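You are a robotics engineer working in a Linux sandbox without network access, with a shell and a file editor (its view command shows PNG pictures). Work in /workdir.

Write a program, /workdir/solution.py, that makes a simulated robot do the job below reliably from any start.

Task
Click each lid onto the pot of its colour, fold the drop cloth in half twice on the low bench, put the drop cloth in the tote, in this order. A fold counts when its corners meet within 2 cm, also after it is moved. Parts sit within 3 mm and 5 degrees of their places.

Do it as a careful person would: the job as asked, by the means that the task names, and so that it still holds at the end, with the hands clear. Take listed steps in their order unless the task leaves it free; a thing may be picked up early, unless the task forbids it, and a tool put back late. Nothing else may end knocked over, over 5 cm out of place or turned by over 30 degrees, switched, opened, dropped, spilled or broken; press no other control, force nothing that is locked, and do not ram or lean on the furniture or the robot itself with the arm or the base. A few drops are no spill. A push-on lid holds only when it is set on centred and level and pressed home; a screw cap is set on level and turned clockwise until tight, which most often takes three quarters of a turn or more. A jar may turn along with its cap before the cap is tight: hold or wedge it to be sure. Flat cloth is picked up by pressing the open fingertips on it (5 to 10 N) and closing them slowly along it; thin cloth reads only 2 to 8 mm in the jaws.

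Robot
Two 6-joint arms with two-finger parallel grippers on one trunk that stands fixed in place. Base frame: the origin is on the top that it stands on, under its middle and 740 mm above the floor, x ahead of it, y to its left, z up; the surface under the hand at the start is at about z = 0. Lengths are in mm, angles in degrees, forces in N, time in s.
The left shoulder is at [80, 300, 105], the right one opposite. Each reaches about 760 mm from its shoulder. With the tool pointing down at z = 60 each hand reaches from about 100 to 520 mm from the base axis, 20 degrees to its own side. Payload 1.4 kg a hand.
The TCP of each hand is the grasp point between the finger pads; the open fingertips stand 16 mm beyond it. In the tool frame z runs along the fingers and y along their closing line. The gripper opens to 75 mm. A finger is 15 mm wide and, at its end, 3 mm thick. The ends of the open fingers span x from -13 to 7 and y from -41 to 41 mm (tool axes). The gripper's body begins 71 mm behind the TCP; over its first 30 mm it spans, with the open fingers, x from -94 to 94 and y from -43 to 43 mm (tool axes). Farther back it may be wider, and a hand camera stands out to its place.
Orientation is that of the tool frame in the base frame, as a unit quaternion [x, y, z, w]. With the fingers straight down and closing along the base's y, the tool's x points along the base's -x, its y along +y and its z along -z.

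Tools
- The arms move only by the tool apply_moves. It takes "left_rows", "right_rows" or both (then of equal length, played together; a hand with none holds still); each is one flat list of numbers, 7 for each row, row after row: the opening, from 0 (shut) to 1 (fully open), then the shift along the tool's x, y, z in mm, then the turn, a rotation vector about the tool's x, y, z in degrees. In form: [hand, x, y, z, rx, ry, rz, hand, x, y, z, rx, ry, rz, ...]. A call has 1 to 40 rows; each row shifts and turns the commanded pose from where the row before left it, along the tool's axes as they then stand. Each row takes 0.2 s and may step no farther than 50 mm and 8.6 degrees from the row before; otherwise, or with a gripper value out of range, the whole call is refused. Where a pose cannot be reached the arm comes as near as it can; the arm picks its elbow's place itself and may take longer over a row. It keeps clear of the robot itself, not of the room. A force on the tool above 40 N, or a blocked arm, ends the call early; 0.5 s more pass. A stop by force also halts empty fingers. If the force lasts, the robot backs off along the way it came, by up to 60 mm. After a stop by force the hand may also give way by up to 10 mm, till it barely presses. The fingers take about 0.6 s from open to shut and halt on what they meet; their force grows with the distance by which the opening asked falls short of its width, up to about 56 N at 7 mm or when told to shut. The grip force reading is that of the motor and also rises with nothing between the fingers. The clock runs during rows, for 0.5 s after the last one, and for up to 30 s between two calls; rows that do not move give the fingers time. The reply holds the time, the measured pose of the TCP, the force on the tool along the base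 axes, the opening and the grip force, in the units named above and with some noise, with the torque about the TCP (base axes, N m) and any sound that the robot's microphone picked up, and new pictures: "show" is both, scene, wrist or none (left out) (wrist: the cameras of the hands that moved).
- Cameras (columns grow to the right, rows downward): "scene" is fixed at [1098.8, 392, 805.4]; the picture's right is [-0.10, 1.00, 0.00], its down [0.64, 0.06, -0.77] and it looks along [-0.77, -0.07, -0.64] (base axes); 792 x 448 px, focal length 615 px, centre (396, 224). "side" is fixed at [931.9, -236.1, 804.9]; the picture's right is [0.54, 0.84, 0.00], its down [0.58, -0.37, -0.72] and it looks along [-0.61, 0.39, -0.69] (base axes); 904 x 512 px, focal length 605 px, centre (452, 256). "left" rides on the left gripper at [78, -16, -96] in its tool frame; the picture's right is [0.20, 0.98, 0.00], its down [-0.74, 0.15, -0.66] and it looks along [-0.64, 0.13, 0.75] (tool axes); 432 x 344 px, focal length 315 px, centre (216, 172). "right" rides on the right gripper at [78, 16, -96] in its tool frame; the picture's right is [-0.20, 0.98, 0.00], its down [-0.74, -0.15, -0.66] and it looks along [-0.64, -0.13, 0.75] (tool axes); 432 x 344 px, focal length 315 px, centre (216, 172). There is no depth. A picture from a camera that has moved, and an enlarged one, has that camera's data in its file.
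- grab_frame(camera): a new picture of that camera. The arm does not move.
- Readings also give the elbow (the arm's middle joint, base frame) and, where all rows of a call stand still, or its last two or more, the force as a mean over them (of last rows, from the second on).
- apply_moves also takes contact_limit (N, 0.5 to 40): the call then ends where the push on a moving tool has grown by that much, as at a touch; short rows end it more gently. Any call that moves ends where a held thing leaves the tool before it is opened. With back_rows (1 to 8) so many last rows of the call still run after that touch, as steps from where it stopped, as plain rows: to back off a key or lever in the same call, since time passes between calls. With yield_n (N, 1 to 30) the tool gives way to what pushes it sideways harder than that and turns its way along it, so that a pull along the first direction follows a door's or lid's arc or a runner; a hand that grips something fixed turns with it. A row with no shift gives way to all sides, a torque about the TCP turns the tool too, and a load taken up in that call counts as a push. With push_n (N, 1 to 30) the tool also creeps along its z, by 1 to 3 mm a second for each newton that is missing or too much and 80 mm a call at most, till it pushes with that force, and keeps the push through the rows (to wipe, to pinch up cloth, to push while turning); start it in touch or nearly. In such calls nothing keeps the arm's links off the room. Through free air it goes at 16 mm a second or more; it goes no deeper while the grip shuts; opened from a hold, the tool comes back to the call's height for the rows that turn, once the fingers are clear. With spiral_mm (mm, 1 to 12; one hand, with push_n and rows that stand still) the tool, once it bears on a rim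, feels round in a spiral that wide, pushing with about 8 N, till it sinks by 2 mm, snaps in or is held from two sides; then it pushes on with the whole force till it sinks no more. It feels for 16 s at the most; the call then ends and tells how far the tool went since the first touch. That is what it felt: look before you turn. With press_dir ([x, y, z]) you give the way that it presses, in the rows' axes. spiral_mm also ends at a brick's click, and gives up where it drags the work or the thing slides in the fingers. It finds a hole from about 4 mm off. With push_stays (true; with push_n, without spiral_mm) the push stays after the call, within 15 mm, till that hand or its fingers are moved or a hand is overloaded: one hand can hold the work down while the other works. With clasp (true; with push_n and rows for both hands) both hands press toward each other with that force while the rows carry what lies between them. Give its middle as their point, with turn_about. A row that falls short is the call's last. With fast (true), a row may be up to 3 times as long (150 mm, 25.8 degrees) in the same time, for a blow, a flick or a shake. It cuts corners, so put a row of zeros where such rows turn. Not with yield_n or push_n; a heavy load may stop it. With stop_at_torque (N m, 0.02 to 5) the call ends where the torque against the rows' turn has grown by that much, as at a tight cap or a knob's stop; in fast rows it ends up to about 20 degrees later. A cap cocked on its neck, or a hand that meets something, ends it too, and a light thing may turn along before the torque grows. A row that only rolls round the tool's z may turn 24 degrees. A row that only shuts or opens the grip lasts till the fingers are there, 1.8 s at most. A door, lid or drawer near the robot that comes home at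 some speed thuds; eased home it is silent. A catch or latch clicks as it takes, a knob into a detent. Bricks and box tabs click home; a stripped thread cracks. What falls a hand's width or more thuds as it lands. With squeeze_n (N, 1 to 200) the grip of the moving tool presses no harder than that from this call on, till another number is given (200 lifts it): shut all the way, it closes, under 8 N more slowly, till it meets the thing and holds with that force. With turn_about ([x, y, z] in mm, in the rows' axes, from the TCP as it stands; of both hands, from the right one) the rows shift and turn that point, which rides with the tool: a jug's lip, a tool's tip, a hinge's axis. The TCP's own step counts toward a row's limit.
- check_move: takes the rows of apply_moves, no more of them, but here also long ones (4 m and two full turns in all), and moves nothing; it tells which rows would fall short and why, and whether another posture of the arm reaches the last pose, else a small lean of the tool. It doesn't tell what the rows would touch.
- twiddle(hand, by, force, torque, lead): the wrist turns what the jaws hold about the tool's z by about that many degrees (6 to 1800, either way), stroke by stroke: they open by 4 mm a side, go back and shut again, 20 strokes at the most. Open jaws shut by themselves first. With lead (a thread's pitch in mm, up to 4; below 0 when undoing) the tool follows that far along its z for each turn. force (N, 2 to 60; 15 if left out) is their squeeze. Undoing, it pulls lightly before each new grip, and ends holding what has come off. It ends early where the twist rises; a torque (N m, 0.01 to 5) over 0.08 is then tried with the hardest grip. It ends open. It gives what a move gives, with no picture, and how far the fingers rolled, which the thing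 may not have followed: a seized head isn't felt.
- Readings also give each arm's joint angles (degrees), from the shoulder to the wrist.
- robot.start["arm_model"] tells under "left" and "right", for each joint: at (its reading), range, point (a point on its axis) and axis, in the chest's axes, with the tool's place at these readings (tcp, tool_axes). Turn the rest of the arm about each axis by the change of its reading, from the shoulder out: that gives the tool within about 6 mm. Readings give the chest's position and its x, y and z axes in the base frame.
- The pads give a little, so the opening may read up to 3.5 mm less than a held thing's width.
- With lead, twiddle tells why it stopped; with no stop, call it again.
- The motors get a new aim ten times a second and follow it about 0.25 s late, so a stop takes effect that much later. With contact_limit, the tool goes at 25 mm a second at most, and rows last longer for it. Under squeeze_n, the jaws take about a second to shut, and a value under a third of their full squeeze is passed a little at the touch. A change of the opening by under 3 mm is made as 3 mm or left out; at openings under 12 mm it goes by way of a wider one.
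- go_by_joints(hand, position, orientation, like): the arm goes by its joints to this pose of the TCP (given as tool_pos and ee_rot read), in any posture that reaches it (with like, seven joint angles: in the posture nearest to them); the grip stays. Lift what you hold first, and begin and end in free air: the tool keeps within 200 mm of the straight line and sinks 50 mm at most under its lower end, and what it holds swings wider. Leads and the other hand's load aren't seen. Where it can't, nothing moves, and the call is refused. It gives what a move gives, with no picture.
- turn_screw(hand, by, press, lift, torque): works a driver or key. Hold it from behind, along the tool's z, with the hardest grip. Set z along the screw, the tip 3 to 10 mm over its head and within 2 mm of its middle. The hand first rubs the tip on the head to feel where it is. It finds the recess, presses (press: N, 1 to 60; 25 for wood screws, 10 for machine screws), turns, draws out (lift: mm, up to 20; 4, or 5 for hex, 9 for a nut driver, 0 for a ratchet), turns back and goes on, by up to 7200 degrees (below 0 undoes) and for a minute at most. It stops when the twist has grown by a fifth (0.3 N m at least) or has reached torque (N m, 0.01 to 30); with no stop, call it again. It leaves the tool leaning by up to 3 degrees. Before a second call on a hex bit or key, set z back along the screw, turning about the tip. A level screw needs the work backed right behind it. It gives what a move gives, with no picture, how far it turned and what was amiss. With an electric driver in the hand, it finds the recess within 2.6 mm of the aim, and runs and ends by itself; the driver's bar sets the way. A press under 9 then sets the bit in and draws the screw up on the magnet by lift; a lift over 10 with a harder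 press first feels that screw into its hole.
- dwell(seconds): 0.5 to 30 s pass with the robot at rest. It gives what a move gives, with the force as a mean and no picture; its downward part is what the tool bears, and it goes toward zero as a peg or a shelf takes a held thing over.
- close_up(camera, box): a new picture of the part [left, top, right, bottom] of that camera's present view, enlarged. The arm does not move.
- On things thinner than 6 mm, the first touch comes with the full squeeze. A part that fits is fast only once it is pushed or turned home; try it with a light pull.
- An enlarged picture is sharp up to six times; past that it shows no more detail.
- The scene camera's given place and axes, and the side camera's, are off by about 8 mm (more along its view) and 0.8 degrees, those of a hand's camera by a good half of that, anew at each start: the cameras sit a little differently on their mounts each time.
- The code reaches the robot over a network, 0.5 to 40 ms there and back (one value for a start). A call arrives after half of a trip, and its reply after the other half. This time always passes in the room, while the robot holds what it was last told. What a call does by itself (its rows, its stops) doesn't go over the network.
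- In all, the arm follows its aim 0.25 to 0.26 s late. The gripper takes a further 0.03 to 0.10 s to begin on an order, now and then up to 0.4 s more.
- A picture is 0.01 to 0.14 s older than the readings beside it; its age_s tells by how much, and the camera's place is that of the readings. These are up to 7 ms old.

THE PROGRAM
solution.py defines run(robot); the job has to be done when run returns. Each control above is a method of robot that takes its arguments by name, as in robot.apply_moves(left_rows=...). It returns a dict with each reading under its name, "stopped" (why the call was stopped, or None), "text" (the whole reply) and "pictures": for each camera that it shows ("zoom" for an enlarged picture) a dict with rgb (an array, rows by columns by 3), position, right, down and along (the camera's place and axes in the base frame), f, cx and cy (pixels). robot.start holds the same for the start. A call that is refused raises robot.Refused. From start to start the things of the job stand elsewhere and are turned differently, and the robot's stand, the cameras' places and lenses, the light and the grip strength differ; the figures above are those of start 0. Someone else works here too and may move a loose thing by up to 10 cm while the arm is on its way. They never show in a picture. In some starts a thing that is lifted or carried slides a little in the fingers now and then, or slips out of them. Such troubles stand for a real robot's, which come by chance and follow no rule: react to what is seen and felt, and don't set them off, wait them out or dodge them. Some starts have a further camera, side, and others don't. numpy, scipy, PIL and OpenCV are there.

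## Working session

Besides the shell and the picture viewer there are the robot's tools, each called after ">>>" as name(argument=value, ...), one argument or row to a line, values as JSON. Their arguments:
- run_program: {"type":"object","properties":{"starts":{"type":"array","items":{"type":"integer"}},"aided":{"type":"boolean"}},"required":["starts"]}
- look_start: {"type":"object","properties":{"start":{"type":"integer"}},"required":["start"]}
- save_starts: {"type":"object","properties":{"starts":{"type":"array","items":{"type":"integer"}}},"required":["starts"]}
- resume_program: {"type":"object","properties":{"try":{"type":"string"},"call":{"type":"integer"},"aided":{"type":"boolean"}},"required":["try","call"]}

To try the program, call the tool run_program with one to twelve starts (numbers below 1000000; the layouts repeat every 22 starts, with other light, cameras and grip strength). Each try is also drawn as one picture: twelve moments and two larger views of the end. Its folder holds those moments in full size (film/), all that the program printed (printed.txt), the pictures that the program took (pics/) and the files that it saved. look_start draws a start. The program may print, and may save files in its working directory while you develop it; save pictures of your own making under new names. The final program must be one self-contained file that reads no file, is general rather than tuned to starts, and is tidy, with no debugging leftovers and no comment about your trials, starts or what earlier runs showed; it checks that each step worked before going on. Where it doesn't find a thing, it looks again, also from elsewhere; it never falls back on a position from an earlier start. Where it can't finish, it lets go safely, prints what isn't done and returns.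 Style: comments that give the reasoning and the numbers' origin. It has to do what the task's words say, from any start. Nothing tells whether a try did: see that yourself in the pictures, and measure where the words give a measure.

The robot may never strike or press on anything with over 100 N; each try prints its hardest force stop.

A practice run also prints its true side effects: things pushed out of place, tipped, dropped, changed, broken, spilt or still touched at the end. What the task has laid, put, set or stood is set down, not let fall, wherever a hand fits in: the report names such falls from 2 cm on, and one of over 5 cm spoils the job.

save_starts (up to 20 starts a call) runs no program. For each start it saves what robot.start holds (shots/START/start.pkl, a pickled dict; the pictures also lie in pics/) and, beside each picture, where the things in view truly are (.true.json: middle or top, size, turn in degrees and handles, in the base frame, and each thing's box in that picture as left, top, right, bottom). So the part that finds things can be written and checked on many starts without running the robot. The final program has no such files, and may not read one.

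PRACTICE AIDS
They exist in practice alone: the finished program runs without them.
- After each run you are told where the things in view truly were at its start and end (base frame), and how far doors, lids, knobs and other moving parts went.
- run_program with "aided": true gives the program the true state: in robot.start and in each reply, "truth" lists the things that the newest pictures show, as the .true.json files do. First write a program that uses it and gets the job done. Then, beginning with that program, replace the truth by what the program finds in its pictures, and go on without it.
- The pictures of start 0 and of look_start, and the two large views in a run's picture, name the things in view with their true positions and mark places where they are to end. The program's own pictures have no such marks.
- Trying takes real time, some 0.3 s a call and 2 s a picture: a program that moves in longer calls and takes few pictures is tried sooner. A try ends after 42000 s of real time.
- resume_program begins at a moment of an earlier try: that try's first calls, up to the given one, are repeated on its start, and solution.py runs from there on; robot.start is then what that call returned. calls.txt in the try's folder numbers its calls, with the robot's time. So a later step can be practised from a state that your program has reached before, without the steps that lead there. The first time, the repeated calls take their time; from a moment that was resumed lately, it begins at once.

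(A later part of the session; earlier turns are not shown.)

```bash
cd /workdir; cat src/h_spread.py
```

```text
# ----------------------------------------------------------------------------
# Spreading the crumpled cloth: getting the two corners of a short edge in hand
# ----------------------------------------------------------------------------

LENGTH, WIDTH = 500.0, 350.0  # the cloth's sides
LAYER = 2.7  # what a layer of it adds to a loose stack
LONG, SHORT = LENGTH - 20, WIDTH - 20  # what is left of them between two pinches
DIAGONAL = np.hypot(LONG, SHORT)
# A hanging corner tucks itself under unless it is dragged from its first touch: the hands go
# 1.6 times as far ahead as they sink. These are the ends of their way: ahead of where the corner
# comes to lie, and up from where it just touches the bench.
FLAP_WAY = ((-100, 32), (125, -108))
GENTLY = (3, 6)  # easing out over a whole swing of the cloth leaves it hanging still
ALOFT = 540.0  # held this high, a long edge hangs clear of the pots
# How a hand may face where only the hold matters.
ANY_SCOOP, ANY_NIP = {"spread": 45, "both_ways": True}, {"spread": 25, "both_ways": True}


class Pinch:
    """A way to pinch a corner. The middle of the open fingertips comes down at inset along its
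    bisector; let go, the corner comes to lie at held from them. Before the jaws shut, the outer
    fingertip alone may sweep inward."""

    def __init__(self, inset, opening, held, yaw=0.0, tilt=0.0, shift=0.0, sweep=0.0):
        self.inset, self.opening, self.held = inset, opening, held
        self.yaw, self.tilt, self.shift, self.sweep = yaw, tilt, shift, sweep

    def place(self, corner):
        return corner.place + self.inset * along(corner.inward) + self.shift

    def tilted(self, tool, corner):
        return from_rotvec(np.cross(along(corner.inward), UP) * self.tilt) @ tool


def scoop(inset, yaw=0.0):
    """The fingertips stand on the bench to both sides of the corner. That gets all that lies
    there, but can crush a single corner for good."""
    return Pinch(inset, 2 * inset + 17, inset, yaw)


def nip(layers, side, shift=0.0):
    """One fingertip stands on the cloth, 32 mm in and higher by its thickness; the other pushes
    the corner up to it. Such a corner drops flat again. On two layers the inner one has to
    stand still, or it would shift the top layer."""
    return Pinch(11.5, 41, 16 + 3 * layers, side * 90 * DEG, layers * 2 * DEG, shift, 28 * (layers - 1))


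class Hold:
    """How a hand has pinched a corner, relative to the corner's bisector. A pinch cannot turn
    over, so only one of the corner's edges can run to the other hand without a twist. The hold
    is fit if that one is known to be the short edge."""

    def __init__(self, arm, corner, pinch):
        self.neat, self.fit = corner.flat, False
        self.inset = np.array([pinch.held, (arm.tip - corner.place) @ along(corner.inward + np.pi / 2), 0])
        self.yaw = wrap(yaw_of(arm.pose[1]) - corner.inward)
        self.setbacks = 0


class Frames:
    """Places on the bench with a way ahead; across runs from the far arm's side to the near
    arm's. Indexing picks some of them."""

    def __init__(self, origin, yaw, side):
        self.origin, self.yaw, self.side = origin, yaw, side

    def __getitem__(self, index):
        return Frames(self.origin[index], self.yaw[index], self.side)

    def __call__(self, ahead, across=0.0, up=0.0):
        ahead, across, up = (np.asarray(length)[..., None] for length in (ahead, across, up))
        return (self.origin + ahead * along(self.yaw)
                + across * self.side * along(self.yaw + np.pi / 2) + up * UP)

    def measure(self, place):
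        """How far ahead and across a place lies."""
        return ((place - self.origin) @ turn(2, self.yaw))[:2] * [1, self.side]


def cheapest(frames, rough, finer, finest):
    """The frame with the least sum of three costs. Each thins out the field for the next,
    dearer one; the last takes it a thousand at a time."""
    total = rough(frames)
    frames, total = frames[np.isfinite(total)], total[np.isfinite(total)]
    total = total + finer(frames)
    order, least, best = np.argsort(total), np.inf, None
    for first in range(0, len(order), 1000):
        part = order[first:first + 1000]
        if total[part[0]] + 4 >= least:
            break
        costs = total[part] + finest(frames[part])
        if costs.min() < least:
            least, best = costs.min(), frames[part[costs.argmin()]]
    if not best:
        raise Trouble("the arms find no room for the cloth")
    note('frame', best.origin, best.yaw / DEG, 'cost', least)
    return best


def outermost(places, way):
    """The tip of a patch of cloth in this direction, taken as a corner."""
    tip = places[(places @ way).argmax()]
    near = places[norm(places - tip) < 35]
    return Corner(tip, heading(unit(near.mean(0) - tip) - 0.4 * way))


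class Spreader(Hands):
    # The cloth is worked on between board and tote. The arm next to that place is called the
    # near one; the far one only just gets there.
    @cached_property
    def middle(self):
        return at_height((self.board + self.tote.place) / 2, 0)

    @cached_property
    def near(self):
        return min(self.arms, key=lambda arm: norm(arm.base - self.middle))

    @property
    def far(self):
        return self.other(self.near)

    @property
    def stower(self):
        return min(self.arms, key=lambda arm: norm(arm.base - self.tote.place))

    def look_for_tote(self):
        """Looks where the tote was seen, or else over the whole bench."""
        for anew in (not self.tote, True):
            around = densest(self.fixed_shots(), ("blue",), 90) if anew else self.tote.place
            self.among([Layer(100)], lambda: self.park(square_round(around, 150, 100, 30)))
            if self.find_tote(around):
                return
        raise Trouble("the tote is not in sight")

    def frames(self, yaws, step=20.0):
        x, y, yaw = grid(np.arange(130, 620, step), self.middle[1] + np.arange(-400, 401, step),
                         yaws * DEG)
        return Frames(np.c_[x, y, 0 * x], yaw, self.near.side)

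    def chart(self, shot, centre, half=150, step=1.25, z=1.0):
        keep(self, shot)
        return Chart(shot, at_height(centre, 0), half, self.room, step,
                     z + Tote.FLOOR * self.stowed, self.stowed)

    def drapes(self, height):
        return [Layer(height)] + [Drape(arm.tip) for arm in self.arms if arm.hold]

    # -- taking hold and letting go -------------------------------------------

    def approach(self, arm, corner, pinch, **options):
        """Brings the open fingers over a corner. Gives their attitude and the close view."""
        place = pinch.place(corner)
        tool = self.plan_touch(arm, place, corner.inward + pinch.yaw, opening=pinch.opening, **options)
        self.set_jaws({arm: pinch.opening}, 2)
        hover = place + 42 * tool[:, 2] / tool[2, 2]  # back along the fingers, the corner stays in view
        self.among(self.drapes(35), lambda: self.travel(arm, arm.for_tip(hover, tool)))
        return tool, self.chart(self.hand_shot(arm), corner.place, 80, 0.75)

    def close_on(self, arm, corner, pinch, tool):
        note('pinch', arm.name, corner, 'yaw', yaw_of(tool) / DEG, 'lean', np.arccos(-tool[2, 2]) / DEG)
        place, tool = pinch.place(corner), pinch.tilted(tool, corner)
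        if (self.room_for_fingers(place, tool, arm.opening) > 8 and self.press_on(arm, place, tool, 7)
                and self.shut_on_cloth(arm, 7, pinch.sweep * along(corner.inward))):
            arm.hold = Hold(arm, corner, pinch)
            see(self, 'shut', arm, corner)
        else:
            self.let_go([arm])
        return arm.hold is not None

    def take_end(self, arm, end):
        """Pinches an end of the cloth, whatever its shape; after a miss, farther in."""
        if end.flat and self.try_corner(arm, end):
            return
        for deeper in (0, 25):
            tool, chart = self.approach(arm, end, scoop(20), **ANY_SCOOP)
            seen = self.find_end(chart, end.place, end.inward, 30)
            if seen and (seen.flat or not end.flat):
                end = seen
            if deeper:
                end = Corner(end.place + deeper * along(end.inward), end.inward)
            if self.close_on(arm, end, scoop(20), tool):
                return
        raise Trouble("the fingers missed the cloth")

    def try_corner(self, arm, corner):
        """Nips a corner if it looks right from close by too. Gives it, or None."""
        pinch = nip(1, self.near.side * (1 if arm is self.near else -1))
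        for _ in range(2):
            try:
                tool, chart = self.approach(arm, corner, pinch, **ANY_NIP)
            except Trouble as trouble:
                note('no approach', corner, trouble)
                return None
            corners = chart.corners(corner.place, 30, corner.inward, 32 * DEG)
            note('close', corners)
            close = next((c for c in corners if c.flat or c.square and corner.flat), None)
            close = close or corner.flat and chart.stack(corner, 25)
            if not close:
                return None
            corner = close
            if self.close_on(arm, corner, pinch, tool):
                arm.hold.neat = True
                return corner
        return None

    def take_corner(self, arm, places, wanted=None):
        """Looks at these places in turn, and pinches the first flat corner that is wanted, or
        else another."""
        def candidates():
            others = []
            for place in places:
                self.set_jaws({arm: JAW})
                shot = self.look_at(arm, place, heading(place - arm.base), self.drapes(70), 300)
                corners = self.chart(shot, place, 180).corners(place, 160, 0, np.pi) if shot else []
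                note('corners', arm.name, place, corners)
                for corner in corners:
                    if corner.likely and (not wanted or wanted(corner)):
                        yield corner
                    elif corner.likely:
                        others.append(corner)
            yield from sorted(others, key=lambda corner: not corner.flat)

        tried = []
        for corner in candidates():
            if all(norm(corner.place - old.place) > 25 or corner.flat > old.flat for old in tried):
                tried.append(corner)
                taken = self.try_corner(arm, corner)
                if taken:
                    return taken
        return None

    def let_go(self, arms, height=110):
        self.set_jaws({arm: 45 for arm in arms})
        for arm in arms:
            arm.hold, arm.dropped = None, arm.tip
        self.carry({arm: [arm.tip + 15 * UP, at_height(arm.tip, max(arm.tip[2] + 20, height))]
                    for arm in arms}, speed=120)

    def put_down(self, arm):
        """Lowers what this hand holds onto free bench, and lets go."""
        other = self.other(arm)
        if not other.hold:
            self.among(self.drapes(100), lambda: self.park(at_height(arm.tip, 0)[None], [other]))
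        places = self.frames(np.zeros(1)).origin
        cost = (norm(places - at_height(arm.tip, 0)) / 40
                + shortfall(self.room(places), 60 + arm.tip[2] / 4, 20) / 8)
        for up in (50, min(arm.tip[2], 450)):
            cost += self.strain_aloft(arm, places + up * UP)
        if other.hold:
            cost += shortfall(norm((places - other.tip)[:, :2]), 280, 0) / 10
        for _ in range(3):
            place = places[cost.argmin()]
            cost += 20 * (norm(places - place) < 80)
            if arm.opening < 0.4 or arm.tip[2] < 70 and self.room(arm.tip) > 0:
                break
            with suppress(Trouble):
                high = max(arm.tip[2], 110)
                self.carry({arm: [at_height(arm.tip, high), at_height(place, high), place + 50 * UP]})
        with suppress(Trouble):
            self.let_go([arm])

    def by_hold(self):
        """The arms, the one with the worse hold first. Of two rough holds the thinner is better."""
        return sorted(self.arms, key=lambda arm: (arm.hold.fit, arm.hold.neat, -arm.opening) if arm.hold else ())

    def regroup(self, last):
        """After a setback the better hold, if it is a true corner, is kept for the next attempt."""
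        for arm in self.arms:
            if arm.opening < 0.4:
                arm.hold = None
        for arm in (arm for arm in self.by_hold() if arm.hold):
            arm.hold.setbacks += 1
            if last or self.other(arm).hold or not arm.hold.neat or arm.hold.setbacks > 2:
                self.put_down(arm)

    # -- the cloth as it lies ---------------------------------------------------

    def find_cloth(self):
        """The places on the bench that the cloth covers."""
        field = square_round(self.middle, 300, 60, 0)
        self.among([Layer(100)], lambda: self.park(field[self.room(field) > 0]))
        shots = self.fixed_shots(box_corners(self.middle + 30 * UP, [300, 400, 30]))
        places = cloth_places([self.chart(shot, self.middle, 440, 3) for shot in shots])
        centre = places.mean(0) if len(places) > 200 else self.middle
        radial = heading(centre - self.near.base)
        self.set_jaws({self.near: JAW})
        shots += [self.look_at(self.near, centre, radial + off * DEG, [Layer(100)], 460)
                  for off in (-60, 60)]
        return cloth_places([self.chart(shot, centre, 340, 2.5) for shot in shots if shot])

    def ends_for(self, arm, places):
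        """The ends of this patch of cloth that the hand can take, the best first, with their
        costs. A thin end that sticks out is likely a single layer close to a corner."""
        centre, options = places.mean(0), []
        for way in RING[::2]:
            end = outermost(places, way)
            place = end.place + 20 * along(end.inward)
            # Behind the heap an end may be only its top; the end last held has led nowhere.
            cost = ((norm(places - end.place) < 70).sum() / 40 - norm(end.place - centre) / 20
                    + 3 * way @ unit(centre - arm.base) + shortfall(self.room(place), 40, 15)
                    + shortfall(norm(end.place - arm.dropped), 130, 0) / 3
                    + self.strain_at_bench(arm, place, end.inward, opening=60, **ANY_SCOOP)[0][0] / 4)
            options.append((cost, end))
        ends = []
        for cost, end in sorted(options, key=lambda option: option[0]):
            if cost < np.inf and all(norm(end.place - other.place) > 110 for _, other in ends):
                ends.append((cost, end))
        return ends

    def take_any_end(self):
        """A hand takes a flat corner, or else some end; the near hand if it can."""
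        places = self.find_cloth()
        if len(places) < 400:
            return self.take_out()
        for arm in sorted(self.arms, key=lambda arm: norm(arm.base - places.mean(0)) - 60 * (arm is self.near)):
            ends = [end for _, end in self.ends_for(arm, places)]
            if ends:
                self.among([Layer(100)], lambda: self.park(places[::200], [self.other(arm)]))
            if self.take_corner(arm, [end.place for end in ends[:4]]):
                return
            for end in ends[:3]:
                with suppress(Trouble):
                    return self.take_end(arm, self.look_for_end(arm, end, 40) or end)
        self.take_out()

    def take_out(self):
        """Lifts the cloth out of the tote, by the middle of what shows there."""
        arm, middle = self.stower, at_height(self.tote.place, 0)
        yaw, pinch = heading(middle - arm.base), Pinch(0, 60, 0, shift=(Tote.FLOOR + 3 * LAYER) * UP)
        self.stowed = True
        try:
            self.set_jaws({arm: JAW})
            shot = self.look_at(arm, middle, yaw, self.drapes(70), 380) or self.hand_shot(arm)
            chart = self.chart(shot, middle, 190, 3)
            depth = cv2.distanceTransform((chart.cloth > 0.5).astype(np.uint8), cv2.DIST_L2, 3)
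            if depth.max() * chart.step < 15:
                raise Trouble("no end of the cloth is to be had")
            spot = Corner(chart.places.reshape(-1, 3)[depth.argmax()], yaw)
            if not self.close_on(arm, spot, pinch, self.approach(arm, spot, pinch, **ANY_SCOOP)[0]):
                raise Trouble("the fingers missed the cloth")
        finally:
            self.stowed = False
        # Straight up and then a little toward the arm, the cloth does not draw the tote along.
        self.carry({arm: [at_height(arm.tip, 300), at_height(arm.tip - 40 * along(yaw), 500)]})

    def find_end(self, chart, near, inward, reach):
        """The cloth's end that points against this heading: a flat corner, or just its tip."""
        places = cloth_places([chart])
        places = places[norm(places - near) < reach + 35]
        if len(places) * chart.step ** 2 < 300:
            return None
        tip = outermost(places, -along(inward))
        flat = [c for c in chart.corners(tip.place, 100, inward, 96 * DEG) if c.flat]
        return min(flat, key=lambda corner: norm(corner.place - tip.place), default=tip)

    def look_for_end(self, arm, expected, reach):
        """Follows the cloth's end with the camera, till it is in the middle of the view."""
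        self.set_jaws({arm: JAW})
        end, place = None, expected.place
        for _ in range(3):
            shot = self.look_at(arm, place, expected.inward, self.drapes(60), 300)
            end = shot and self.find_end(self.chart(shot, place, 190), place, expected.inward, reach)
            if not end or norm(end.place - place) < 50 or norm(end.place - expected.place) > 150:
                break
            place = end.place
        return end

    # -- the tail: the lowest point of hanging cloth is at or near a corner -----

    def plan_tail(self, holder, taker, length):
        def lying(f):
            return sum(shortfall(self.room(f(ahead)), 80, least) for ahead, least
                       in ((-60, 10), (0, 45), (150, -20))) / 10

        def holding(f):
            return (self.strain_aloft(holder, f(-70, 0, length + 20))
                    + self.strain_aloft(holder, f(240, 0, length - 190))
                    + np.abs(wrap(f.yaw - heading(f(0) - taker.base))) / (15 * DEG)
                    + shortfall(-norm(f(0) - at_height(taker.base, 0)), -480, -580) / 10)

        def taking(f):
            return sum(self.strain_at_bench(taker, f(ahead), f.yaw)[0] for ahead in (-30, 60)) / 2

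        return cheapest(self.frames(np.arange(-90, 91, 15)), lying, holding, taking)

    def take_tail(self, holder):
        """Hangs the cloth from one hand and drags its tail onto the bench for the other. Gives
        about how much cloth is between them."""
        taker = self.other(holder)
        length = DIAGONAL - 40 if holder.hold.neat else 480 if holder.opening < 3.3 else 380
        for _ in range(3):
            frame = self.plan_tail(holder, taker, length)
            self.among(self.drapes(100), lambda: self.park(frame(0)[None], [taker]))
            self.carry({holder: [holder.tip + 50 * UP, frame(-70, 0, min(length + 100, 570))]}, speed=220)
            self.shake(np.cross(UP, unit(at_height(holder.tip - holder.base, 0))))
            self.carry({holder: [frame(-70, 0, length + 20)]}, rest=8)
            self.carry({holder: [frame(90, 0, length - 75), frame(240, 0, length - 190)]}, speed=130)
            end = self.look_for_end(taker, Corner(frame(0), frame.yaw), 150)
            # A tail that has not touched the bench shows beyond the hand, or not at all.
            ahead = (end.place - frame(0)) @ along(frame.yaw) if end else 170
            length = np.clip(length - min(ahead, 170), 280, DIAGONAL)
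            note('tail', frame(0), end, 'ahead', ahead, 'length', length)
            if ahead < 110:
                with suppress(Trouble):
                    self.take_end(taker, end)
                    return length
        raise Trouble("the cloth's tail is not to be had")

    # -- two hands ------------------------------------------------------------

    def stretch(self, least):
        """Takes the hands apart in the air till the cloth holds them back, and shakes it out.
        Gives their distance."""
        far, near = self.far, self.near
        # Between the arms, and ahead enough for both to be at ease.
        frame = Frames(np.array([380, near.side * (250 - least) / 3, ALOFT]), 0.0, near.side)
        goals = {far: frame(0), near: frame(0, least)}
        self.carry({arm: [arm.tip + 45 * UP * (arm.tip[2] < 400), goal] for arm, goal in goals.items()},
                   {arm: tool_axes(heading(goal - arm.base)) for arm, goal in goals.items()},
                   speed=200, rest=1)
        self.shake(along(0.0))
        span = norm(near.tip - far.tip)
        while span < DIAGONAL:
            self.carry({near: [near.tip + frame(0, 24) - frame(0)]}, speed=90, rest=1)
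            gain, span = norm(near.tip - far.tip) - span, norm(near.tip - far.tip)
            if gain < 13:
                break
        self.carry({near: [near.tip + frame(0, -50) - frame(0)]})
        self.shake(along(0.0))
        return span

    def shake(self, way):
        """Swings the cloth to and fro near its own pace of about once a second. That throws
        off a flap that hangs over the held edge."""
        beats, aims = np.array([1, 0, -1, 0] * 3 + [0] * 4), {}
        for arm in (arm for arm in self.arms if arm.hold):
            strokes = {0: np.zeros(6)}
            for beat in (1, -1):
                q = arm.q
                for reach in np.arange(1, 6) * 22:
                    farther = posture(arm, arm.tip + beat * reach * way, arm.pose[1], q)
                    if np.abs(farther - arm.q).max() > 28 * DEG or not self.is_free(arm, farther)[0]:
                        break
                    q = farther
                strokes[beat] = q - arm.q
            aims[arm] = [arm.aim + strokes[beat] for beat in beats]
            note('shake', arm.name, [int(norm(arm.forward(arm.q + strokes[b])[0] - arm.pose[0])) for b in (1, -1)])
        self.send(aims, fast=True)
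        if any(arm.opening < 0.4 for arm in aims):
            raise Trouble("the cloth has slipped out")

    def plan_flap(self, taker, holds, inward):
        """The origin is where the corner comes to lie; inward is its bisector in the frame."""
        def lying(f):
            clear = sum(shortfall(self.room(f(*at)), wanted, least) for at, wanted, least in (
                ((-90, 0), 40, 5), ((0, 0), 90, 45), ((80, -70), 40, -10), ((80, 70), 40, -10)))
            # Where it hangs at first, the cloth has to keep off the trunk and the arms' feet.
            line = np.linspace(*(across for across, _ in holds.values()), 3)
            return (clear + sum(shortfall(f(FLAP_WAY[0][0], at)[:, 0], 190, 110)
                                + shortfall(self.from_front(f(200, at)), 50, -np.inf) / 4 for at in line)) / 8

        def holding(f):
            return sum(self.strain_aloft(arm, f(ahead, across, max(up + rise, 50)))
                       for arm, (across, up) in holds.items() for ahead, rise in FLAP_WAY
                       ) + shortfall(-norm(f(0) - at_height(taker.base, 0)), -460, -580) / 12

        def taking(f):
            return sum(self.strain_at_bench(taker, f(*at), f.yaw + f.side * inward + np.pi / 2, 15, True, 41)[0]
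                       for at in ((-30, 0), (45, 40), (45, -40))) / 3

        return cheapest(self.frames(np.arange(-40, 41, 10)), lying, holding, taking)

    def way_to_rest(self, arm, frame, across):
        """Lays the hand's end of the cloth down beyond the flap, if need be on pots or tote."""
        ahead, share, up = grid(np.arange(120, 301, 20), [1, 0.85, 0.7, 0.55], [50, 105, 140])
        places = frame(ahead, share * across, up)
        cost = (self.strain_aloft(arm, places) + up / 30 + 10 * (1 - share)
                + np.abs(ahead - 110 - 0.5 * arm.tip[2]) / 25
                + shortfall(self.from_front(places), 60, -np.inf) / 8
                + np.where(up < 100, shortfall(self.room(places), 60, 30) / 8, 0))
        place = places[cost.argmin()]
        high = max(place[2], min(arm.tip[2], 105))
        stops = [at_height(place, high), place]
        return [at_height(arm.tip, high), *stops] if arm.tip[2] < high - 20 else stops

    def take_flap(self, taker, span):
        """One hand changes to the corner that a short edge joins to the other hand's. That corner
        is dragged onto the bench, where it lies flat. Raising the taker lifts the other corners
        off the bench, and brings the far hand nearer."""
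        keeper, way = self.other(taker), 1 if taker is self.near else -1
        angle = np.arccos(np.clip(SHORT / (span + 30), SHORT / DIAGONAL, 0.77))
        tilt, length = (8 if taker is self.near else 20) * DEG, SHORT - 25  # a round ridge
        # How far across and up from that corner each hand is.
        holds = {keeper: length * np.array([-way * np.cos(angle - tilt), np.sin(angle - tilt)])}
        holds[taker] = holds[keeper] + max(span - 25, 230) * np.array([way * np.cos(tilt), np.sin(tilt)])
        frame = self.plan_flap(taker, holds, way * (angle - tilt - 45 * DEG))
        (back, high), (ahead, low) = FLAP_WAY
        above = np.clip(ALOFT - max(up for _, up in holds.values()), high, high + 50)
        self.carry({arm: [frame(back, across, up + above)] for arm, (across, up) in holds.items()},
                   speed=200, rest=2, ease=GENTLY)
        self.carry({arm: [frame(back + 1, across, up + high), frame(ahead, across, max(up + low, 50))]
                    for arm, (across, up) in holds.items()}, speed=170)
        self.carry({arm: self.way_to_rest(arm, frame, across) for arm, (across, _) in holds.items()
                    if arm is taker or arm.tip[2] > 230})
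        see(self, 'flaps')
        self.let_go([taker])
        places = [frame(-25), frame(80, -70 * way), frame(0, 110 * way), frame(-90, -50 * way), frame(60, 210 * way)]
        if not self.take_corner(taker, places, lambda corner: (
                norm(corner.place - taker.dropped) > 110 and norm(corner.place - keeper.tip) < SHORT + 25)):
            raise Trouble("no corner of the cloth lies flat")

    def leave_hanging(self, arm):
        """Lowers this hand's end of the cloth toward where it will hang from the other, and lets go."""
        keeper = self.other(arm)
        if keeper.tip[2] < ALOFT - 60:
            self.stretch(250)
        way = arm.tip - keeper.tip
        self.carry({arm: [keeper.tip + 0.7 * way - min(0.7 * norm(way), 250) * UP]})
        self.let_go([arm])

    def take_short_edge(self):
        """From the cloth as it lies or is held to its hanging untwisted by a short edge. The hand
        with the worse hold goes by way of the tail to the other end of the better one's short
        edge. Its new hold is fit by that."""
        if not any(arm.hold for arm in self.arms):
            self.take_any_end()
            see(self, 'end')
        for _ in range(7):
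            worse, better = self.by_hold()
            if worse.hold and worse.hold.fit:
                return
            if worse.hold:
                self.leave_hanging(worse)
            least = np.clip(self.take_tail(better) - 130, 230, 450)
            see(self, 'tail %d' % least)
            span = self.stretch(least)
            see(self, 'span %d' % span)
            worse, better = self.by_hold()
            self.take_flap(worse, span)
            span = self.stretch(np.clip(norm(worse.tip - better.tip) - 50, 250, 420))
            worse.hold.fit = span < SHORT + 50
            if not SHORT - 25 < span < SHORT + 50:
                better.hold.fit = better.hold.neat = False
            see(self, 'span %d' % span)
        raise Trouble("the cloth does not open out")
```

```bash
cd /workdir; cat > dev/ov.py <<'E'
import sys,glob,re
for d in sorted(glob.glob('/workdir/runs/%s*'%sys.argv[1]) if not sys.argv[1].endswith('$') else ['/workdir/runs/'+sys.argv[1][:-1]]):
    try: T={int(l.split()[0]):float(l.split()[1]) for l in open(d+'/calls.txt') if l[0].isdigit()}
    except Exception: T={}
    out=[]
    try: L=open(d+'/notes.txt').read().split('\n')
    except Exception: L=[]
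    for l in L:
        m=re.match(r'(\d+): *(.*)',l)
        if not m: continue
        n,s=int(m[1]),m[2]
        if s.startswith('## ') and not re.match('## (L2|flaps|trouble|hang|half|tail|end )',s):
            tag=s[3:].split(' t=')[0]
            h=''.join(' '+a+b+c for a,b,c in re.findall(r"\('([lr])', (\d), \d+, [\d.]+, '(\w)'\)",s))
            out.append('%d %s%s'%(n,tag,h))
        elif re.match('TROUBLE|WOULD|RESULT|trouble|measured',s): out.append('%d@%d %s'%(n,T.get(n,0),s.replace('TROUBLE','!!')[:60].strip()))
    print('==',d.split('/')[-1],'|'.join(out))
E
python3 dev/ov.py 103 | grep -v -E "start(8|20) "
```

```text
== 103_start0 
== 103_start1 241 span 506 l0r r2r|271 span 273 l3F r2r|305 span 500 l3F r1r|337 span 358 l3F r2F|401 put|435 nipped l0F r1F|555 span 555 l3r r1F|577@1072 !! no corner of the cloth lies flat|612 span 554 l3r r1F|634@1186 !! no corner of the cloth lies flat|670 span 586 l3N r1F|702 span 335 l0F r1F|722 put|771@1460 !! a corner of the cloth is not to be had|847 span 513 l1r r3N|875 span 301 l2F r3r|911 span 586 l2F r0N|947 span 323 l2F r3F
== 103_start14 92@158 trouble: the blue lid has slipped out|118@210 trouble: the fingers missed the blue lid|141@257 trouble: the blue lid has to be taken anew|317 span 501 l0r r2r|345 span 303 l0r r1F|380 span 532 l3r r1F|411 span 335 l0F r1F|534 span 592 l0F r2N|568 span 339 l0F r1F|588 put|619 nipped l3F r2F|665 placed l3F r2F|669 folded|680 patted|704@1336 WOULD the cloth's corners do not meet|722 placed r0r|749 side l0r r0r|752 dragged l0r r0r|758 creep l0r r0r|763 creep l0r r0r|768 creep l0r r0r|776 placed l0r r0r|781 folded|792 squared|824 placed l3r|850@1564 !! a corner of the cloth is not to be had|917 span 530 l2r r0N|939@1734 !! no corner of the cloth lies flat|975 span 584 l2r r0N|1005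 span 323 l1F r0N
== 103_start15 270 span 438 l2r r0r|292@443 !! no corner of the cloth lies flat|355 span 519 l3N r1r|377@603 !! the cloth was not carried through: stopped in row 13 (rig|415 span 531 l3N r1r|444@736 !! the cloth was not carried through: out of reach|482 span 487 l3N r1r|504@855 !! no corner of the cloth lies flat|609 span 493 l2r r0N|640 span 315 l1F r0N|676 span 529 l1F r3r|704@1231 !! no corner of the cloth lies flat|738 span 511 l1F r3r|760@1350 !! no corner of the cloth lies flat|793 span 513 l1F r3r|815@1461 !! no corner of the cloth lies flat|883 span 549 l1N r3N|912 span 335 l2F r3N|949 span 591 l2F r0N|979 span 305 l2F r3F|996 put|1027 nipped l1F r0F
== 103_start16 228 span 566 l2N r0r|258 span 328 l2N r3F
== 103_start17 55@0 trouble: the green lid is not where it was|106@0 trouble: the blue lid has slipped out|218@0 trouble: the blue lid does not go over the rim|348@0 trouble: the blue lid does not go over the rim
== 103_start21 234 span 459 l2r r0r|256@432 !! no corner of the cloth lies flat|330 span 429 l2N r0r|352@615 !! no corner of the cloth lies flat|388 span 483 l2N r0N|415 span 274 l1F r0r|450 span 539 l1F r3r|480 span 319 l1F r0F|562 put|593 nipped l2F r3F|621 placed l2F r3F|627 folded|638 patted|665 placed l3r|685 placed l3r|703 placed l3r|782@1388 !! a corner of the cloth is not to be had|852 span 369 l1N r3r|881 span 340 l1N r0F|916 span 569 l2r r0F|946 span 324 l1F r0F|982 put|1014 nipped l2F r3F
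== 103_start3 288 span 500 l0r r2N|318 span 334 l3F r2N|357 span 569 l3F r1r|397 span 328 l3F r2F|418 put|449 nipped l0F r1F|482 placed l0F r1F|486 folded|497 patted|524 placed l2r|546 placed l1r|567 placed l1r|587 placed l1r|609@1051 !! the cloth lies out of the right hand's reach|674 span 295 l3N r2N|696@1213 !! no corner of the cloth lies flat|733 span 329 l3N r2r|758@1342 !! no corner of the cloth lies flat|799 span 334 l3N r2r|824@1484 !! no corner of the cloth lies flat|913 span 343 l2r r0N|941@1704 !! no corner of the cloth lies flat|974 span 516 l2r r0N|1005 span 340 l1F r0N
== 103_start6 136@202 trouble: the yellow lid is not where it was|265 span 578 l0N r2r|294 span 334 l0N r1F|329 span 548 l3r r1F|351@593 !! no corner of the cloth lies flat|387 span 554 l3r r1F|430 span 451 l2N r1r|468 span 585 l2N r0r|490@865 !! no corner of the cloth lies flat|526 span 576 l2N r0r|568 span 472 l2r r1N|603 span 544 l3r r1N|632 span 310 l0F r1N|671 span 586 l0F r2r|704 span 336 l0F r1F|797 put|830 nipped l3F r2F|857 placed l3F r2F|861 folded|872 patted|899 placed r3r|931 side l0r r0r|934 dragged l0r r0r|940 creep l0r r0r|945 creep l0r r0r|950 creep l0r r0r|959 placed l0r r0r|964 folded|975 squared|993 shoved|1011 scooped l1r|1014 stow l0r|1019 stow l0r|1030 stowed|1041@1839 RESULT []
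== 103_start9 305 span 428 l0r r2r|335 span 315 l3F r2r|374 span 586 l3F r1r|399@636 !! no corner of the cloth lies flat|434 span 588 l3F r1N|464 span 332 l3F r2F|585 span 490 l1N r2F|605@1046 !! no corner of the cloth lies flat|642 span 583 l0N r2F|674 span 337 l3F r2F|793 span 560 l3F r1r|824 span 338 l3F r2F|945 span 590 l0r r2F|974 span 319 l3F r2F|1022 put
```

```bash
cd /workdir; cat dev/ks.py dev/ki.py dev/kl.py dev/kept.py | cut -c1-220; sh dev/nt.sh 103_start15 260 | grep -v -E "## L2|shake|frame" | awk -F: '$1>=676 && $1<=765'
```

```text
"""ks.py RUN regex cols [width]: kept shots whose 'name tag H|F' matches; fixed ones cropped round the cloth"""
from kept import *
import re
cols=int(sys.argv[3]);W=int(sys.argv[4]) if len(sys.argv)>4 else 1700//cols
ims=[]
for s in shots(sys.argv[1]):
    t='%s %s %s'%(s.name,s.tag,'H' if s.hand else 'F')
    if not re.search(sys.argv[2],t): continue
    im=s.rgb
    if not s.hand and s.corners is not None:
        P=np.vstack([s.corners,[s.middle],2*np.array(s.middle)-s.corners]);u=s.pixel(P);c=(u.min(0)+u.max(0))/2;h=max(np.ptp(u[:,0])/2,np.ptp(u[:,1])/2/.8)+90/s.mm_per_pixel(P.mean(0));k=W/2/h
        im=cv2.warpAffine(im,np.array([[k,0,W/2-k*c[0]],[0,k,W*.4-k*c[1]]]),(W,int(W*.8)),flags=cv2.INTER_CUBIC)
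    else: im=cv2.resize(im,(W,int(W*im.shape[0]/im.shape[1])),interpolation=cv2.INTER_AREA)[:int(W*.8)].copy()
    ims.append(label(im,t[4:-2]))
print(len(ims));sheet(ims,cols,'/workdir/view/a.png')
"""ki.py RUN cols width idx...: kept shots by index"""
from kept import *
S=shots(sys.argv[1]);W=int(sys.argv[3]);ims=[]
for i in map(int,sys.argv[4:]):
    s=S[i];im=s.rgb
    if not s.hand:
        P=np.vstack([s.corners,[s.middle],2*np.array(s.middle)-s.corners]);u=s.pixel(P);c=(u.min(0)+u.max(0))/2;h=max(np.ptp(u[:,0])/2,np.ptp(u[:,1])/2/.8)+70/s.mm_per_pixel(P.mean(0));k=W/2/h
        im=cv2.warpAffine(im,np.array([[k,0,W/2-k*c[0]],[0,k,W*.4-k*c[1]]]),(W,int(W*.8)),flags=cv2.INTER_CUBIC)
    else: im=cv2.resize(im,(W,int(W*.8)),interpolation=cv2.INTER_AREA)
    ims.append(label(im,'%d:%d %s'%(i,s.call,s.tag)))
sheet(ims,int(sys.argv[2]),'/workdir/view/a.png')
from kept import *
S=shots(sys.argv[1]);wide={int(S[0].f),int(S[1].f)}
for i,s in enumerate(S):
    if s.f>400 and int(s.f) not in wide or s.hand and s.tag: print(i,s.call,s.tag,'H' if s.hand else 'F',end=' | ')
import sys,glob,pickle,numpy as np,cv2
sys.path.insert(0,'/workdir/dev')
import lib
from cam import sheet
np.set_printoptions(precision=1,suppress=True,linewidth=170)
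def shots(pat):
    out=[]
    for f in sorted(glob.glob('/workdir/runs/'+pat+'*/kept.pkl')):
        h=open(f,'rb')
        while True:
            try: d=pickle.load(h)
            except EOFError: break
            s=lib.Shot.__new__(lib.Shot);s.__dict__.update(d);s.size=np.array(s.rgb.shape[1::-1])
            s.hidden=np.unpackbits(d['hidden'])[:s.size.prod()].reshape(s.rgb.shape[:2]);s.name=f.split('/')[-2].replace('_start','/')+':%d'%s.call
            out.append(s)
    return out
def label(im,t): cv2.putText(im,t,(3,12),0,.42,(255,0,255),1);return im
676: ## span 529 t=1180 [[493,229,276],[378,420,524],[434,66,278],[391,-51,526]] [('l',1,2,1.8,'F'),('r',3,19,2.4,'r')]
681: ## flaps t=1192 [[287,151,1],[498,391,63],[301,67,3],[495,-95,89]] [('l',1,7,1.8,'F'),('r',3,23,2.4,'r')]
686: corners right [305.4 164.8 0. ] [Corner([305.6 70.2] in 10 angle 88 straight 0.79 hems [2.9 3. ]),Corner([278. 174.] in 3 angle 78 straight 0.68 hems [ 2. -0.3])]
689: close [Corner([268.8 174.3] in 7 angle 77 straight 0.25 hems [2.3 0.4])]
692: corners right [420.9 215.5 0. ] []
695: corners right [310.9 52.2 0. ] [Corner([306.4 71. ] in 9 angle 84 straight 0.86 hems [2.9 2.2]),Corner([278.2 172.5] in 7 angle 71 straight 0.68 hems [2.7 0.1])]
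698: corners right [250. 225.4 0. ] [Corner([275.4 175.3] in 7 angle 72 straight 0.39 hems [1.9 0.5])]
701: corners right [352.6 -56.7 0. ] []
704: close []
704: stack 0.00 Corner([285.3 49.8] in 10 hems [0. 0.]) expected [305.6 70.2 1. ]
704: TROUBLE no corner of the cloth lies flat 
706: ## trouble t=1232 [[286,155,1],[500,391,63],[302,68,3],[526,-85,7]] [('l',1,7,1.8,'F')]
716: tail [250. 160.5 0. ] Corner([212.5 98. ] in 81 hems [0. 0.]) ahead -70.08 length 582.49
719: pinch right Corner([216.5 98.2] in 91 hems [0. 0.]) yaw 81.01 lean 10.00
723: pressed [-0.2 0.3 5. ] [0.3,-2.9,10.2] level -0.47
725: shut [211.7 120.9 6.8] 3.30 17.10
726: # shut right tip [22.8 4.2 5.9] o 3.10 {3: [23,3,1]}
728: ## tail 450 t=1286 [[288,318,18],[308,396,346],[304,316,1],[213,121,2]] [('l',1,2,1.8,'F'),('r',3,5,3.1,'r')]
738: ## span 511 t=1308 [[532,189,333],[379,410,526],[448,30,322],[383,-56,538]] [('l',1,3,1.8,'F'),('r',3,9,2.9,'r')]
743: ## flaps t=1320 [[375,104,1],[500,395,59],[339,36,8],[509,-72,103]] [('l',1,8,1.8,'F'),('r',3,5,2.9,'r')]
748: corners right [305.4 164.8 0. ] [Corner([347.4 126.4] in 16 angle 101 straight 0.79 hems [1.5 0. ])]
751: corners right [420.9 215.5 0. ] []
754: corners right [310.9 52.2 0. ] []
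757: corners right [250. 225.4 0. ] [Corner([347.5 125. ] in 25 angle 85 straight 0.71 hems [-0.2 -0.5])]
760: corners right [352.6 -56.7 0. ] []
760: TROUBLE no corner of the cloth lies flat 
762: ## trouble t=1351 [[376,109,1],[502,395,58],[341,37,4],[599,-60,1]] [('l',1,7,1.8,'F')]
```

```bash
cd /workdir; cat src/g_chart.py
```

```text
# ----------------------------------------------------------------------------
# Seeing the cloth on the bench
# ----------------------------------------------------------------------------

HEM = 9.0  # a dark stitch line runs this far inside each edge


class Corner:
    """A corner of the cloth's outline; inward is the heading of its bisector. So much of each
    edge as blunt tells is missing next to the apex, where the tip is tucked under."""

    def __init__(self, place, inward, blunt=0.0):
        self.place, self.inward, self.blunt = at_height(place, 1.0), inward, blunt
        self.angle = 90 * DEG
        self.straight = 0.0  # the share of the worse edge that lies on a line
        self.hems = np.zeros(2)  # how dark the stitch lines are, right and left
        self.top = None  # in a stack, the way from the apex to the top layer's

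    def edge(self, side):
        """The way along the right (-1) or left (1) edge, and the way out over it."""
        way = self.inward + side * self.angle / 2
        return along(way), along(way + side * np.pi / 2)

    @property
    def gap(self):
        return np.inf if self.top is None else norm(self.top)

    @property
    def square(self):
        return abs(self.angle - 90 * DEG) < 14 * DEG and self.straight > 0.6

    @property
    def hemmed(self):
        """Only a true corner that lies about flat shows the stitch line along both edges."""
        return self.hems.min() > 0.013

    @property
    def flat(self):
        return self.hemmed and 55 < self.angle / DEG < 117 and self.straight > 0.25

    @property
    def likely(self):
        """Worth a closer look; from afar the stitches are faint."""
        return self.flat or self.square and (self.hems.min() > 0.005 or self.hems.max() > 0.02)

    def __repr__(self):
        return '%s(%s in %.0f angle %.0f straight %.2f hems %s)' % ('Blunt' if self.blunt else 'Corner', self.place[:2], self.inward / DEG, self.angle / DEG, self.straight, self.hems * 100)


class Chart:
    """A square of the bench as seen from above, drawn from one picture."""

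    def __init__(self, shot, centre, half, room, step=1.0, z=1.0, on_blue=False):
        self.shot, self.step = shot, step
        count = len(np.arange(-half, half + 1, step))
        self.places = square_round(centre, half, step, z).reshape(count, count, 3)
        # Things up to the pots' and the tote's height may stand in the line of sight.
        way = shot.place - self.places
        self.seen = shot.sees(self.places)
        for up in (0, 30, 62):
            self.seen &= room(self.places + way * up / way[..., 2:]) > 4
        blur = max(0.6, 0.5 * step / shot.mm_per_pixel(centre))
        rgb = cv2.GaussianBlur(shot.rgb.astype(np.float32), (0, 0), blur)
        red, self.light, blue = (np.log(shot.sample(rgb[..., c], self.places) + 6) for c in range(3))
        # Cloth that faces up is about 0.25 paler than the wood. The weight of red is the one
        # at which the warm sun and its shadows cancel.
        self.pale = blue - 0.75 * red
        self.pale -= self.level_of_wood()
        if on_blue:
            self.pale = 0.25 * (1 - shot.sample(shot.scores["blue"], self.places))
        self.cloth = np.clip((self.pale - 0.05) / 0.12, 0, 1) * self.seen

    def level_of_wood(self):
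        """A plane through the commonest low values; sheen and lens shade tilt it."""
        if self.seen.sum() < 200:
            return 0.0
        offsets = (self.places - self.places.mean((0, 1)))[..., :2] / 100
        terms = np.dstack([offsets, np.ones(self.seen.shape)])
        level = np.percentile(self.pale[self.seen], 30)
        for _ in range(5):
            wood = self.seen & (np.abs(self.pale - level) < 0.08)
            a = terms[wood]
            level = terms @ np.linalg.solve(a.T @ a + np.diag([0.03, 0.03, 1e-6]) * (len(a) + 1),
                                            a.T @ self.pale[wood])
        return level

    def at(self, image, points):
        index = (np.asarray(points) - self.places[0, 0]) / self.step
        return map_coordinates(image, [index[..., 0], index[..., 1]], float, order=1)

    def corner_fits(self, places, headings, lengths):
        """How well right angles at these places, facing these ways, part cloth from wood. An
        edge counts as far as both its sides are in view; 12 mm of it give a fit of 0.7."""
        fits = []
        for way in headings:
            sides = []
            for side in (-1, 1):
                ahead, out = Corner(UP, way).edge(side)
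                edge = places[:, None] + lengths[:, None] * ahead
                inner, outer = edge - 3.5 * out, edge + 4 * out
                seen = self.at(self.seen, inner) * self.at(self.seen, outer)
                steps = (self.at(self.cloth, inner) - self.at(self.cloth, outer)) * seen
                beyond = places[:, None] + np.arange(-9, 4, 4)[:, None] * ahead + 4 * out
                sides.append(steps.sum(1) / (seen.sum(1) + 1.2) - 0.3 * self.at(self.cloth, beyond).mean(1))
            fits.append(np.minimum(*sides))
        return np.array(fits)

    def stack(self, expected, reach):
        """The outline's corner where several layers lie on each other, or None."""
        places = square_round(expected.place, reach, max(1.5, reach / 35), 1.0)
        headings = expected.inward + np.arange(-21, 22, 3) * DEG
        fits = self.corner_fits(places, headings, np.arange(7, 56, 4))
        way, k = np.nonzero(fits > fits.max() - 0.06)
        close = norm(places[k] - places[fits.max(0).argmax()]) < 12
        corner = Corner(places[k[close]].mean(0), headings[way[close]].mean())
        corner.hems = np.array([self.stitches(corner, side) for side in (-1, 1)])
        note('stack', fits.max(), corner, 'expected', expected.place)
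        return corner if fits.max() > 0.5 else None

    def top_corner(self, outline):
        """The way from a stack's apex to its top layer's corner, or None if that is turned over
        or far off. Of all the dark lines there, its two stitch lines are the innermost."""
        steps = np.arange(0, 95, 0.5)
        right, left = (Corner(UP, outline.inward).edge(side)[0] for side in (-1, 1))
        apart = max(2.0, 2.2 * self.shot.mm_per_pixel(outline.place))
        fits = []
        for ahead, across in ((right, left), (left, right)):
            points = outline.place + steps[:, None, None] * ahead + steps[:, None] * across
            middle, *sides = (self.at(self.light, points + k * apart * across) for k in (0, -1, 1))
            dark = np.clip((np.minimum(*sides) - middle) / 0.03 - 0.3, 0, 1) * self.at(self.seen, points)
            # How well a wavy line runs on from each place, over the next 20 mm or so.
            fit = np.zeros_like(dark)
            for k in range(len(steps) - 2, -1, -1):
                fit[k] = 0.975 * maximum_filter1d(fit[k + 1], 1 + k % 2 * 2) + 0.025 * dark[k]
            fits.append(fit)
        fit = np.minimum(fits[0], fits[1].T)
        peaks = (fit >= cv2.dilate(fit, np.ones((13, 13)))) & (fit > 0.46)
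        note('top fit', fit.max(), fit[peaks] * 100)
        if not peaks.any():
            return None
        return (steps[max(np.argwhere(peaks), key=sum)] - HEM) @ [right, left]

    def best_fits(self, apexes, headings, blunt):
        """The four best corners with their apex in this mask."""
        every = max(1, round((2 + blunt / 20) / self.step))
        places = self.places[::every, ::every][apexes[::every, ::every]]
        fits = self.corner_fits(places, headings, blunt + np.arange(7, 40, 4))
        found = []
        while fits.size and fits.max() > 0.45 and len(found) < 4:
            way, k = np.unravel_index(fits.argmax(), fits.shape)
            found.append(self.refine(Corner(places[k], headings[way], blunt)))
            fits[:, norm(places - places[k]) < 22] = 0
        return found

    def corners(self, near, reach, inward, spread):
        """The corners within reach of a place that face about this way, the best first."""
        cloth = (self.cloth > 0.5).astype(np.uint8)
        rim = cv2.morphologyEx(cloth, cv2.MORPH_GRADIENT, np.ones((5, 5), np.uint8)) > 0
        outside = np.minimum(cv2.distanceTransform(1 - cloth, cv2.DIST_L2, 3), 99) * self.step
        within = self.seen & (norm((self.places - near)[..., :2]) < reach)
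        headings = inward + np.arange(-spread, spread + DEG, 8 * DEG)
        found = self.best_fits(within & rim, headings, 0)
        for corner in self.best_fits(within & (outside > 4) & (outside < 24), headings, 22):
            corner.place += (self.at(outside, corner.place[None]) - 3) * along(corner.inward)
            if corner.flat and corner.square and all(norm(corner.place - other.place) > 25
                                                     for other in found if other.flat):
                found.append(corner)
        return sorted(found, key=lambda c: (c.flat, c.square), reverse=True)

    def refine(self, corner):
        """Lays the corner's two edges on the steepest steps from cloth to wood."""
        lengths = corner.blunt + np.arange(5, 46, 1.5)
        for reach in (6, 3):
            steps = np.arange(-reach - 2, reach + 2.1, 0.5)
            lines, shares = [], []
            for side in (-1, 1):
                ahead, out = corner.edge(side)
                points = corner.place + lengths[:, None, None] * ahead + steps[:, None] * out
                pale = self.at(self.pale, points)
                drop = pale[:, :-6] - pale[:, 6:]
                found = steps[3:-3][drop.argmax(1)]
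                seen = self.at(self.seen, points).min(1) > 0.9
                sharp = seen & (drop.max(1) > 0.06)
                weights, line = sharp.astype(float), np.zeros(2)
                terms = np.c_[np.ones(len(lengths)), lengths / 25]
                for _ in range(4):
                    weighted = terms.T * weights
                    line = np.linalg.solve(weighted @ terms + 0.02 * np.eye(2), weighted @ found)
                    weights = sharp / (1 + (found - terms @ line) ** 2)
                shares.append((weights > 0.35).sum() / max(seen.sum(), 14))
                lines.append((corner.place + line[0] * out, unit(ahead + line[1] / 25 * out)))
            (a, right), (b, left) = lines
            shift = np.linalg.solve(np.c_[right[:2], -left[:2]], (b - a)[:2])[0]
            corner.place, corner.inward = a + shift * right, heading(right + left)
            corner.angle, corner.straight = np.arccos(right @ left), min(shares)
        corner.hems = np.array([self.stitches(corner, side) for side in (-1, 1)])
        return corner

    def stitches(self, corner, side):
        """How much darker than its two sides the best wavy line just inside an edge is."""
        ahead, out = corner.edge(side)
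        points = (corner.place + (0.7 * corner.blunt + np.arange(13, 47, 1.5))[:, None, None] * ahead
                  - (HEM + np.arange(-5, 6.1, 0.5))[:, None] * out)
        apart = max(2.0, 2.2 * self.shot.mm_per_pixel(corner.place)) * out
        middle, *sides = (self.at(self.light, points + k * apart) for k in (0, -1, 1))
        seen = self.at(self.seen, points).min(1) > 0.9
        # Clipped, so that a short, dark crease does not pass for a line.
        sums = np.zeros(points.shape[1])
        for darkness in np.clip(np.minimum(*sides) - middle, -0.02, 0.03)[seen]:
            sums = darkness + maximum_filter1d(sums, 3)
        return sums.max() / max(seen.sum(), 12)

    def disc(self, radius):
        return cv2.getStructuringElement(cv2.MORPH_ELLIPSE, (2 * round(radius / self.step) + 1,) * 2)

    def silhouette(self):
        """Where crumpled cloth hides the wood, and where that can be told. Its shaded sides
        are not pale, but sharp edges enclose them. The wood's grain runs along y."""
        smooth = cv2.GaussianBlur(self.pale, (0, 0), 1.5 / self.step)
        slope_x, slope_y = np.gradient(smooth, self.step)
        slope = np.hypot(0.5 * slope_x, slope_y)
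        sure = cv2.erode(self.seen.astype(np.uint8), self.disc(5)) > 0
        grain = np.median(slope[sure]) if sure.any() else 0
        mask = sure & ((slope > max(0.012, 5 * grain)) | (smooth > 0.13))
        mask = cv2.morphologyEx(mask.astype(np.uint8), cv2.MORPH_CLOSE, self.disc(6))
        mask = cv2.erode(binary_fill_holes(mask).astype(np.uint8), self.disc(2))
        return cv2.morphologyEx(mask, cv2.MORPH_OPEN, self.disc(4)), sure


def cloth_places(charts):
    """The largest patch that most of these charts show as cloth. What stands high above the
    bench falls on other places in each view, and is voted out."""
    masks, sure = np.array([chart.silhouette() for chart in charts]).swapaxes(0, 1)
    cloth = (masks & sure).sum(0) > 0.6 * sure.sum(0)
    labels = cv2.connectedComponents(cv2.dilate(cloth.astype(np.uint8), charts[0].disc(8)))[1]
    largest = np.bincount(labels[cloth], minlength=1).argmax()
    return charts[0].places[cloth & (labels == largest)]
```

```bash
cd /workdir; cat > dev/flaps.py <<'E'
"""flaps.py RUN ok|bad : first hand view after each flap, plus truth"""
from kept import *
import re
ims=[]
for d in sorted(glob.glob('/workdir/runs/%s*'%sys.argv[1])):
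    try: L=open(d+'/notes.txt').read().split('\n')
    except Exception: continue
    ev=[]
    for i,l in enumerate(L):
        if '## flaps' in l:
            res=next((x for x in L[i+1:] if 'TROUBLE' in x or '## span' in x),'')
            prev=next(x for x in L[i::-1] if '## span' in x)
            h=''.join(' '+a+b+c+':'+e for a,b,e,c in re.findall(r"\('([lr])', (\d), (\d+), [\d.]+, '(\w)'\)",prev))
            ev.append((int(l.split(':')[0]),'bad' if 'TROUBLE' in res else 'ok',prev.split('span ')[1][:3]+h))
    if not ev: continue
    S=[s for s in shots(d.split('/')[-1]) if s.name.split(':')[0]==d.split('/')[-1].replace('_start','/')]
    for n,res,t in ev:
        if res!=sys.argv[2]: continue
        s=next((s for s in S if s.hand and s.call>n),None)
        if s is None: continue
        im=s.rgb.copy()
        if s.corners is not None:
            for k,u in enumerate(s.pixel(s.corners)): cv2.circle(im,tuple(int(x) for x in u),3,(255,0,0),-1);cv2.putText(im,str(k),(int(u[0])+5,int(u[1])+12),0,.5,(255,0,0),1)
        im=cv2.resize(im,(340,271),interpolation=cv2.INTER_AREA)
        ims.append(label(im,s.name[4:]+' '+t))
print(len(ims));sheet(ims[:25],5,'/workdir/view/a.png')
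E
cd dev; python3 flaps.py 103 bad
```

```text
20
```

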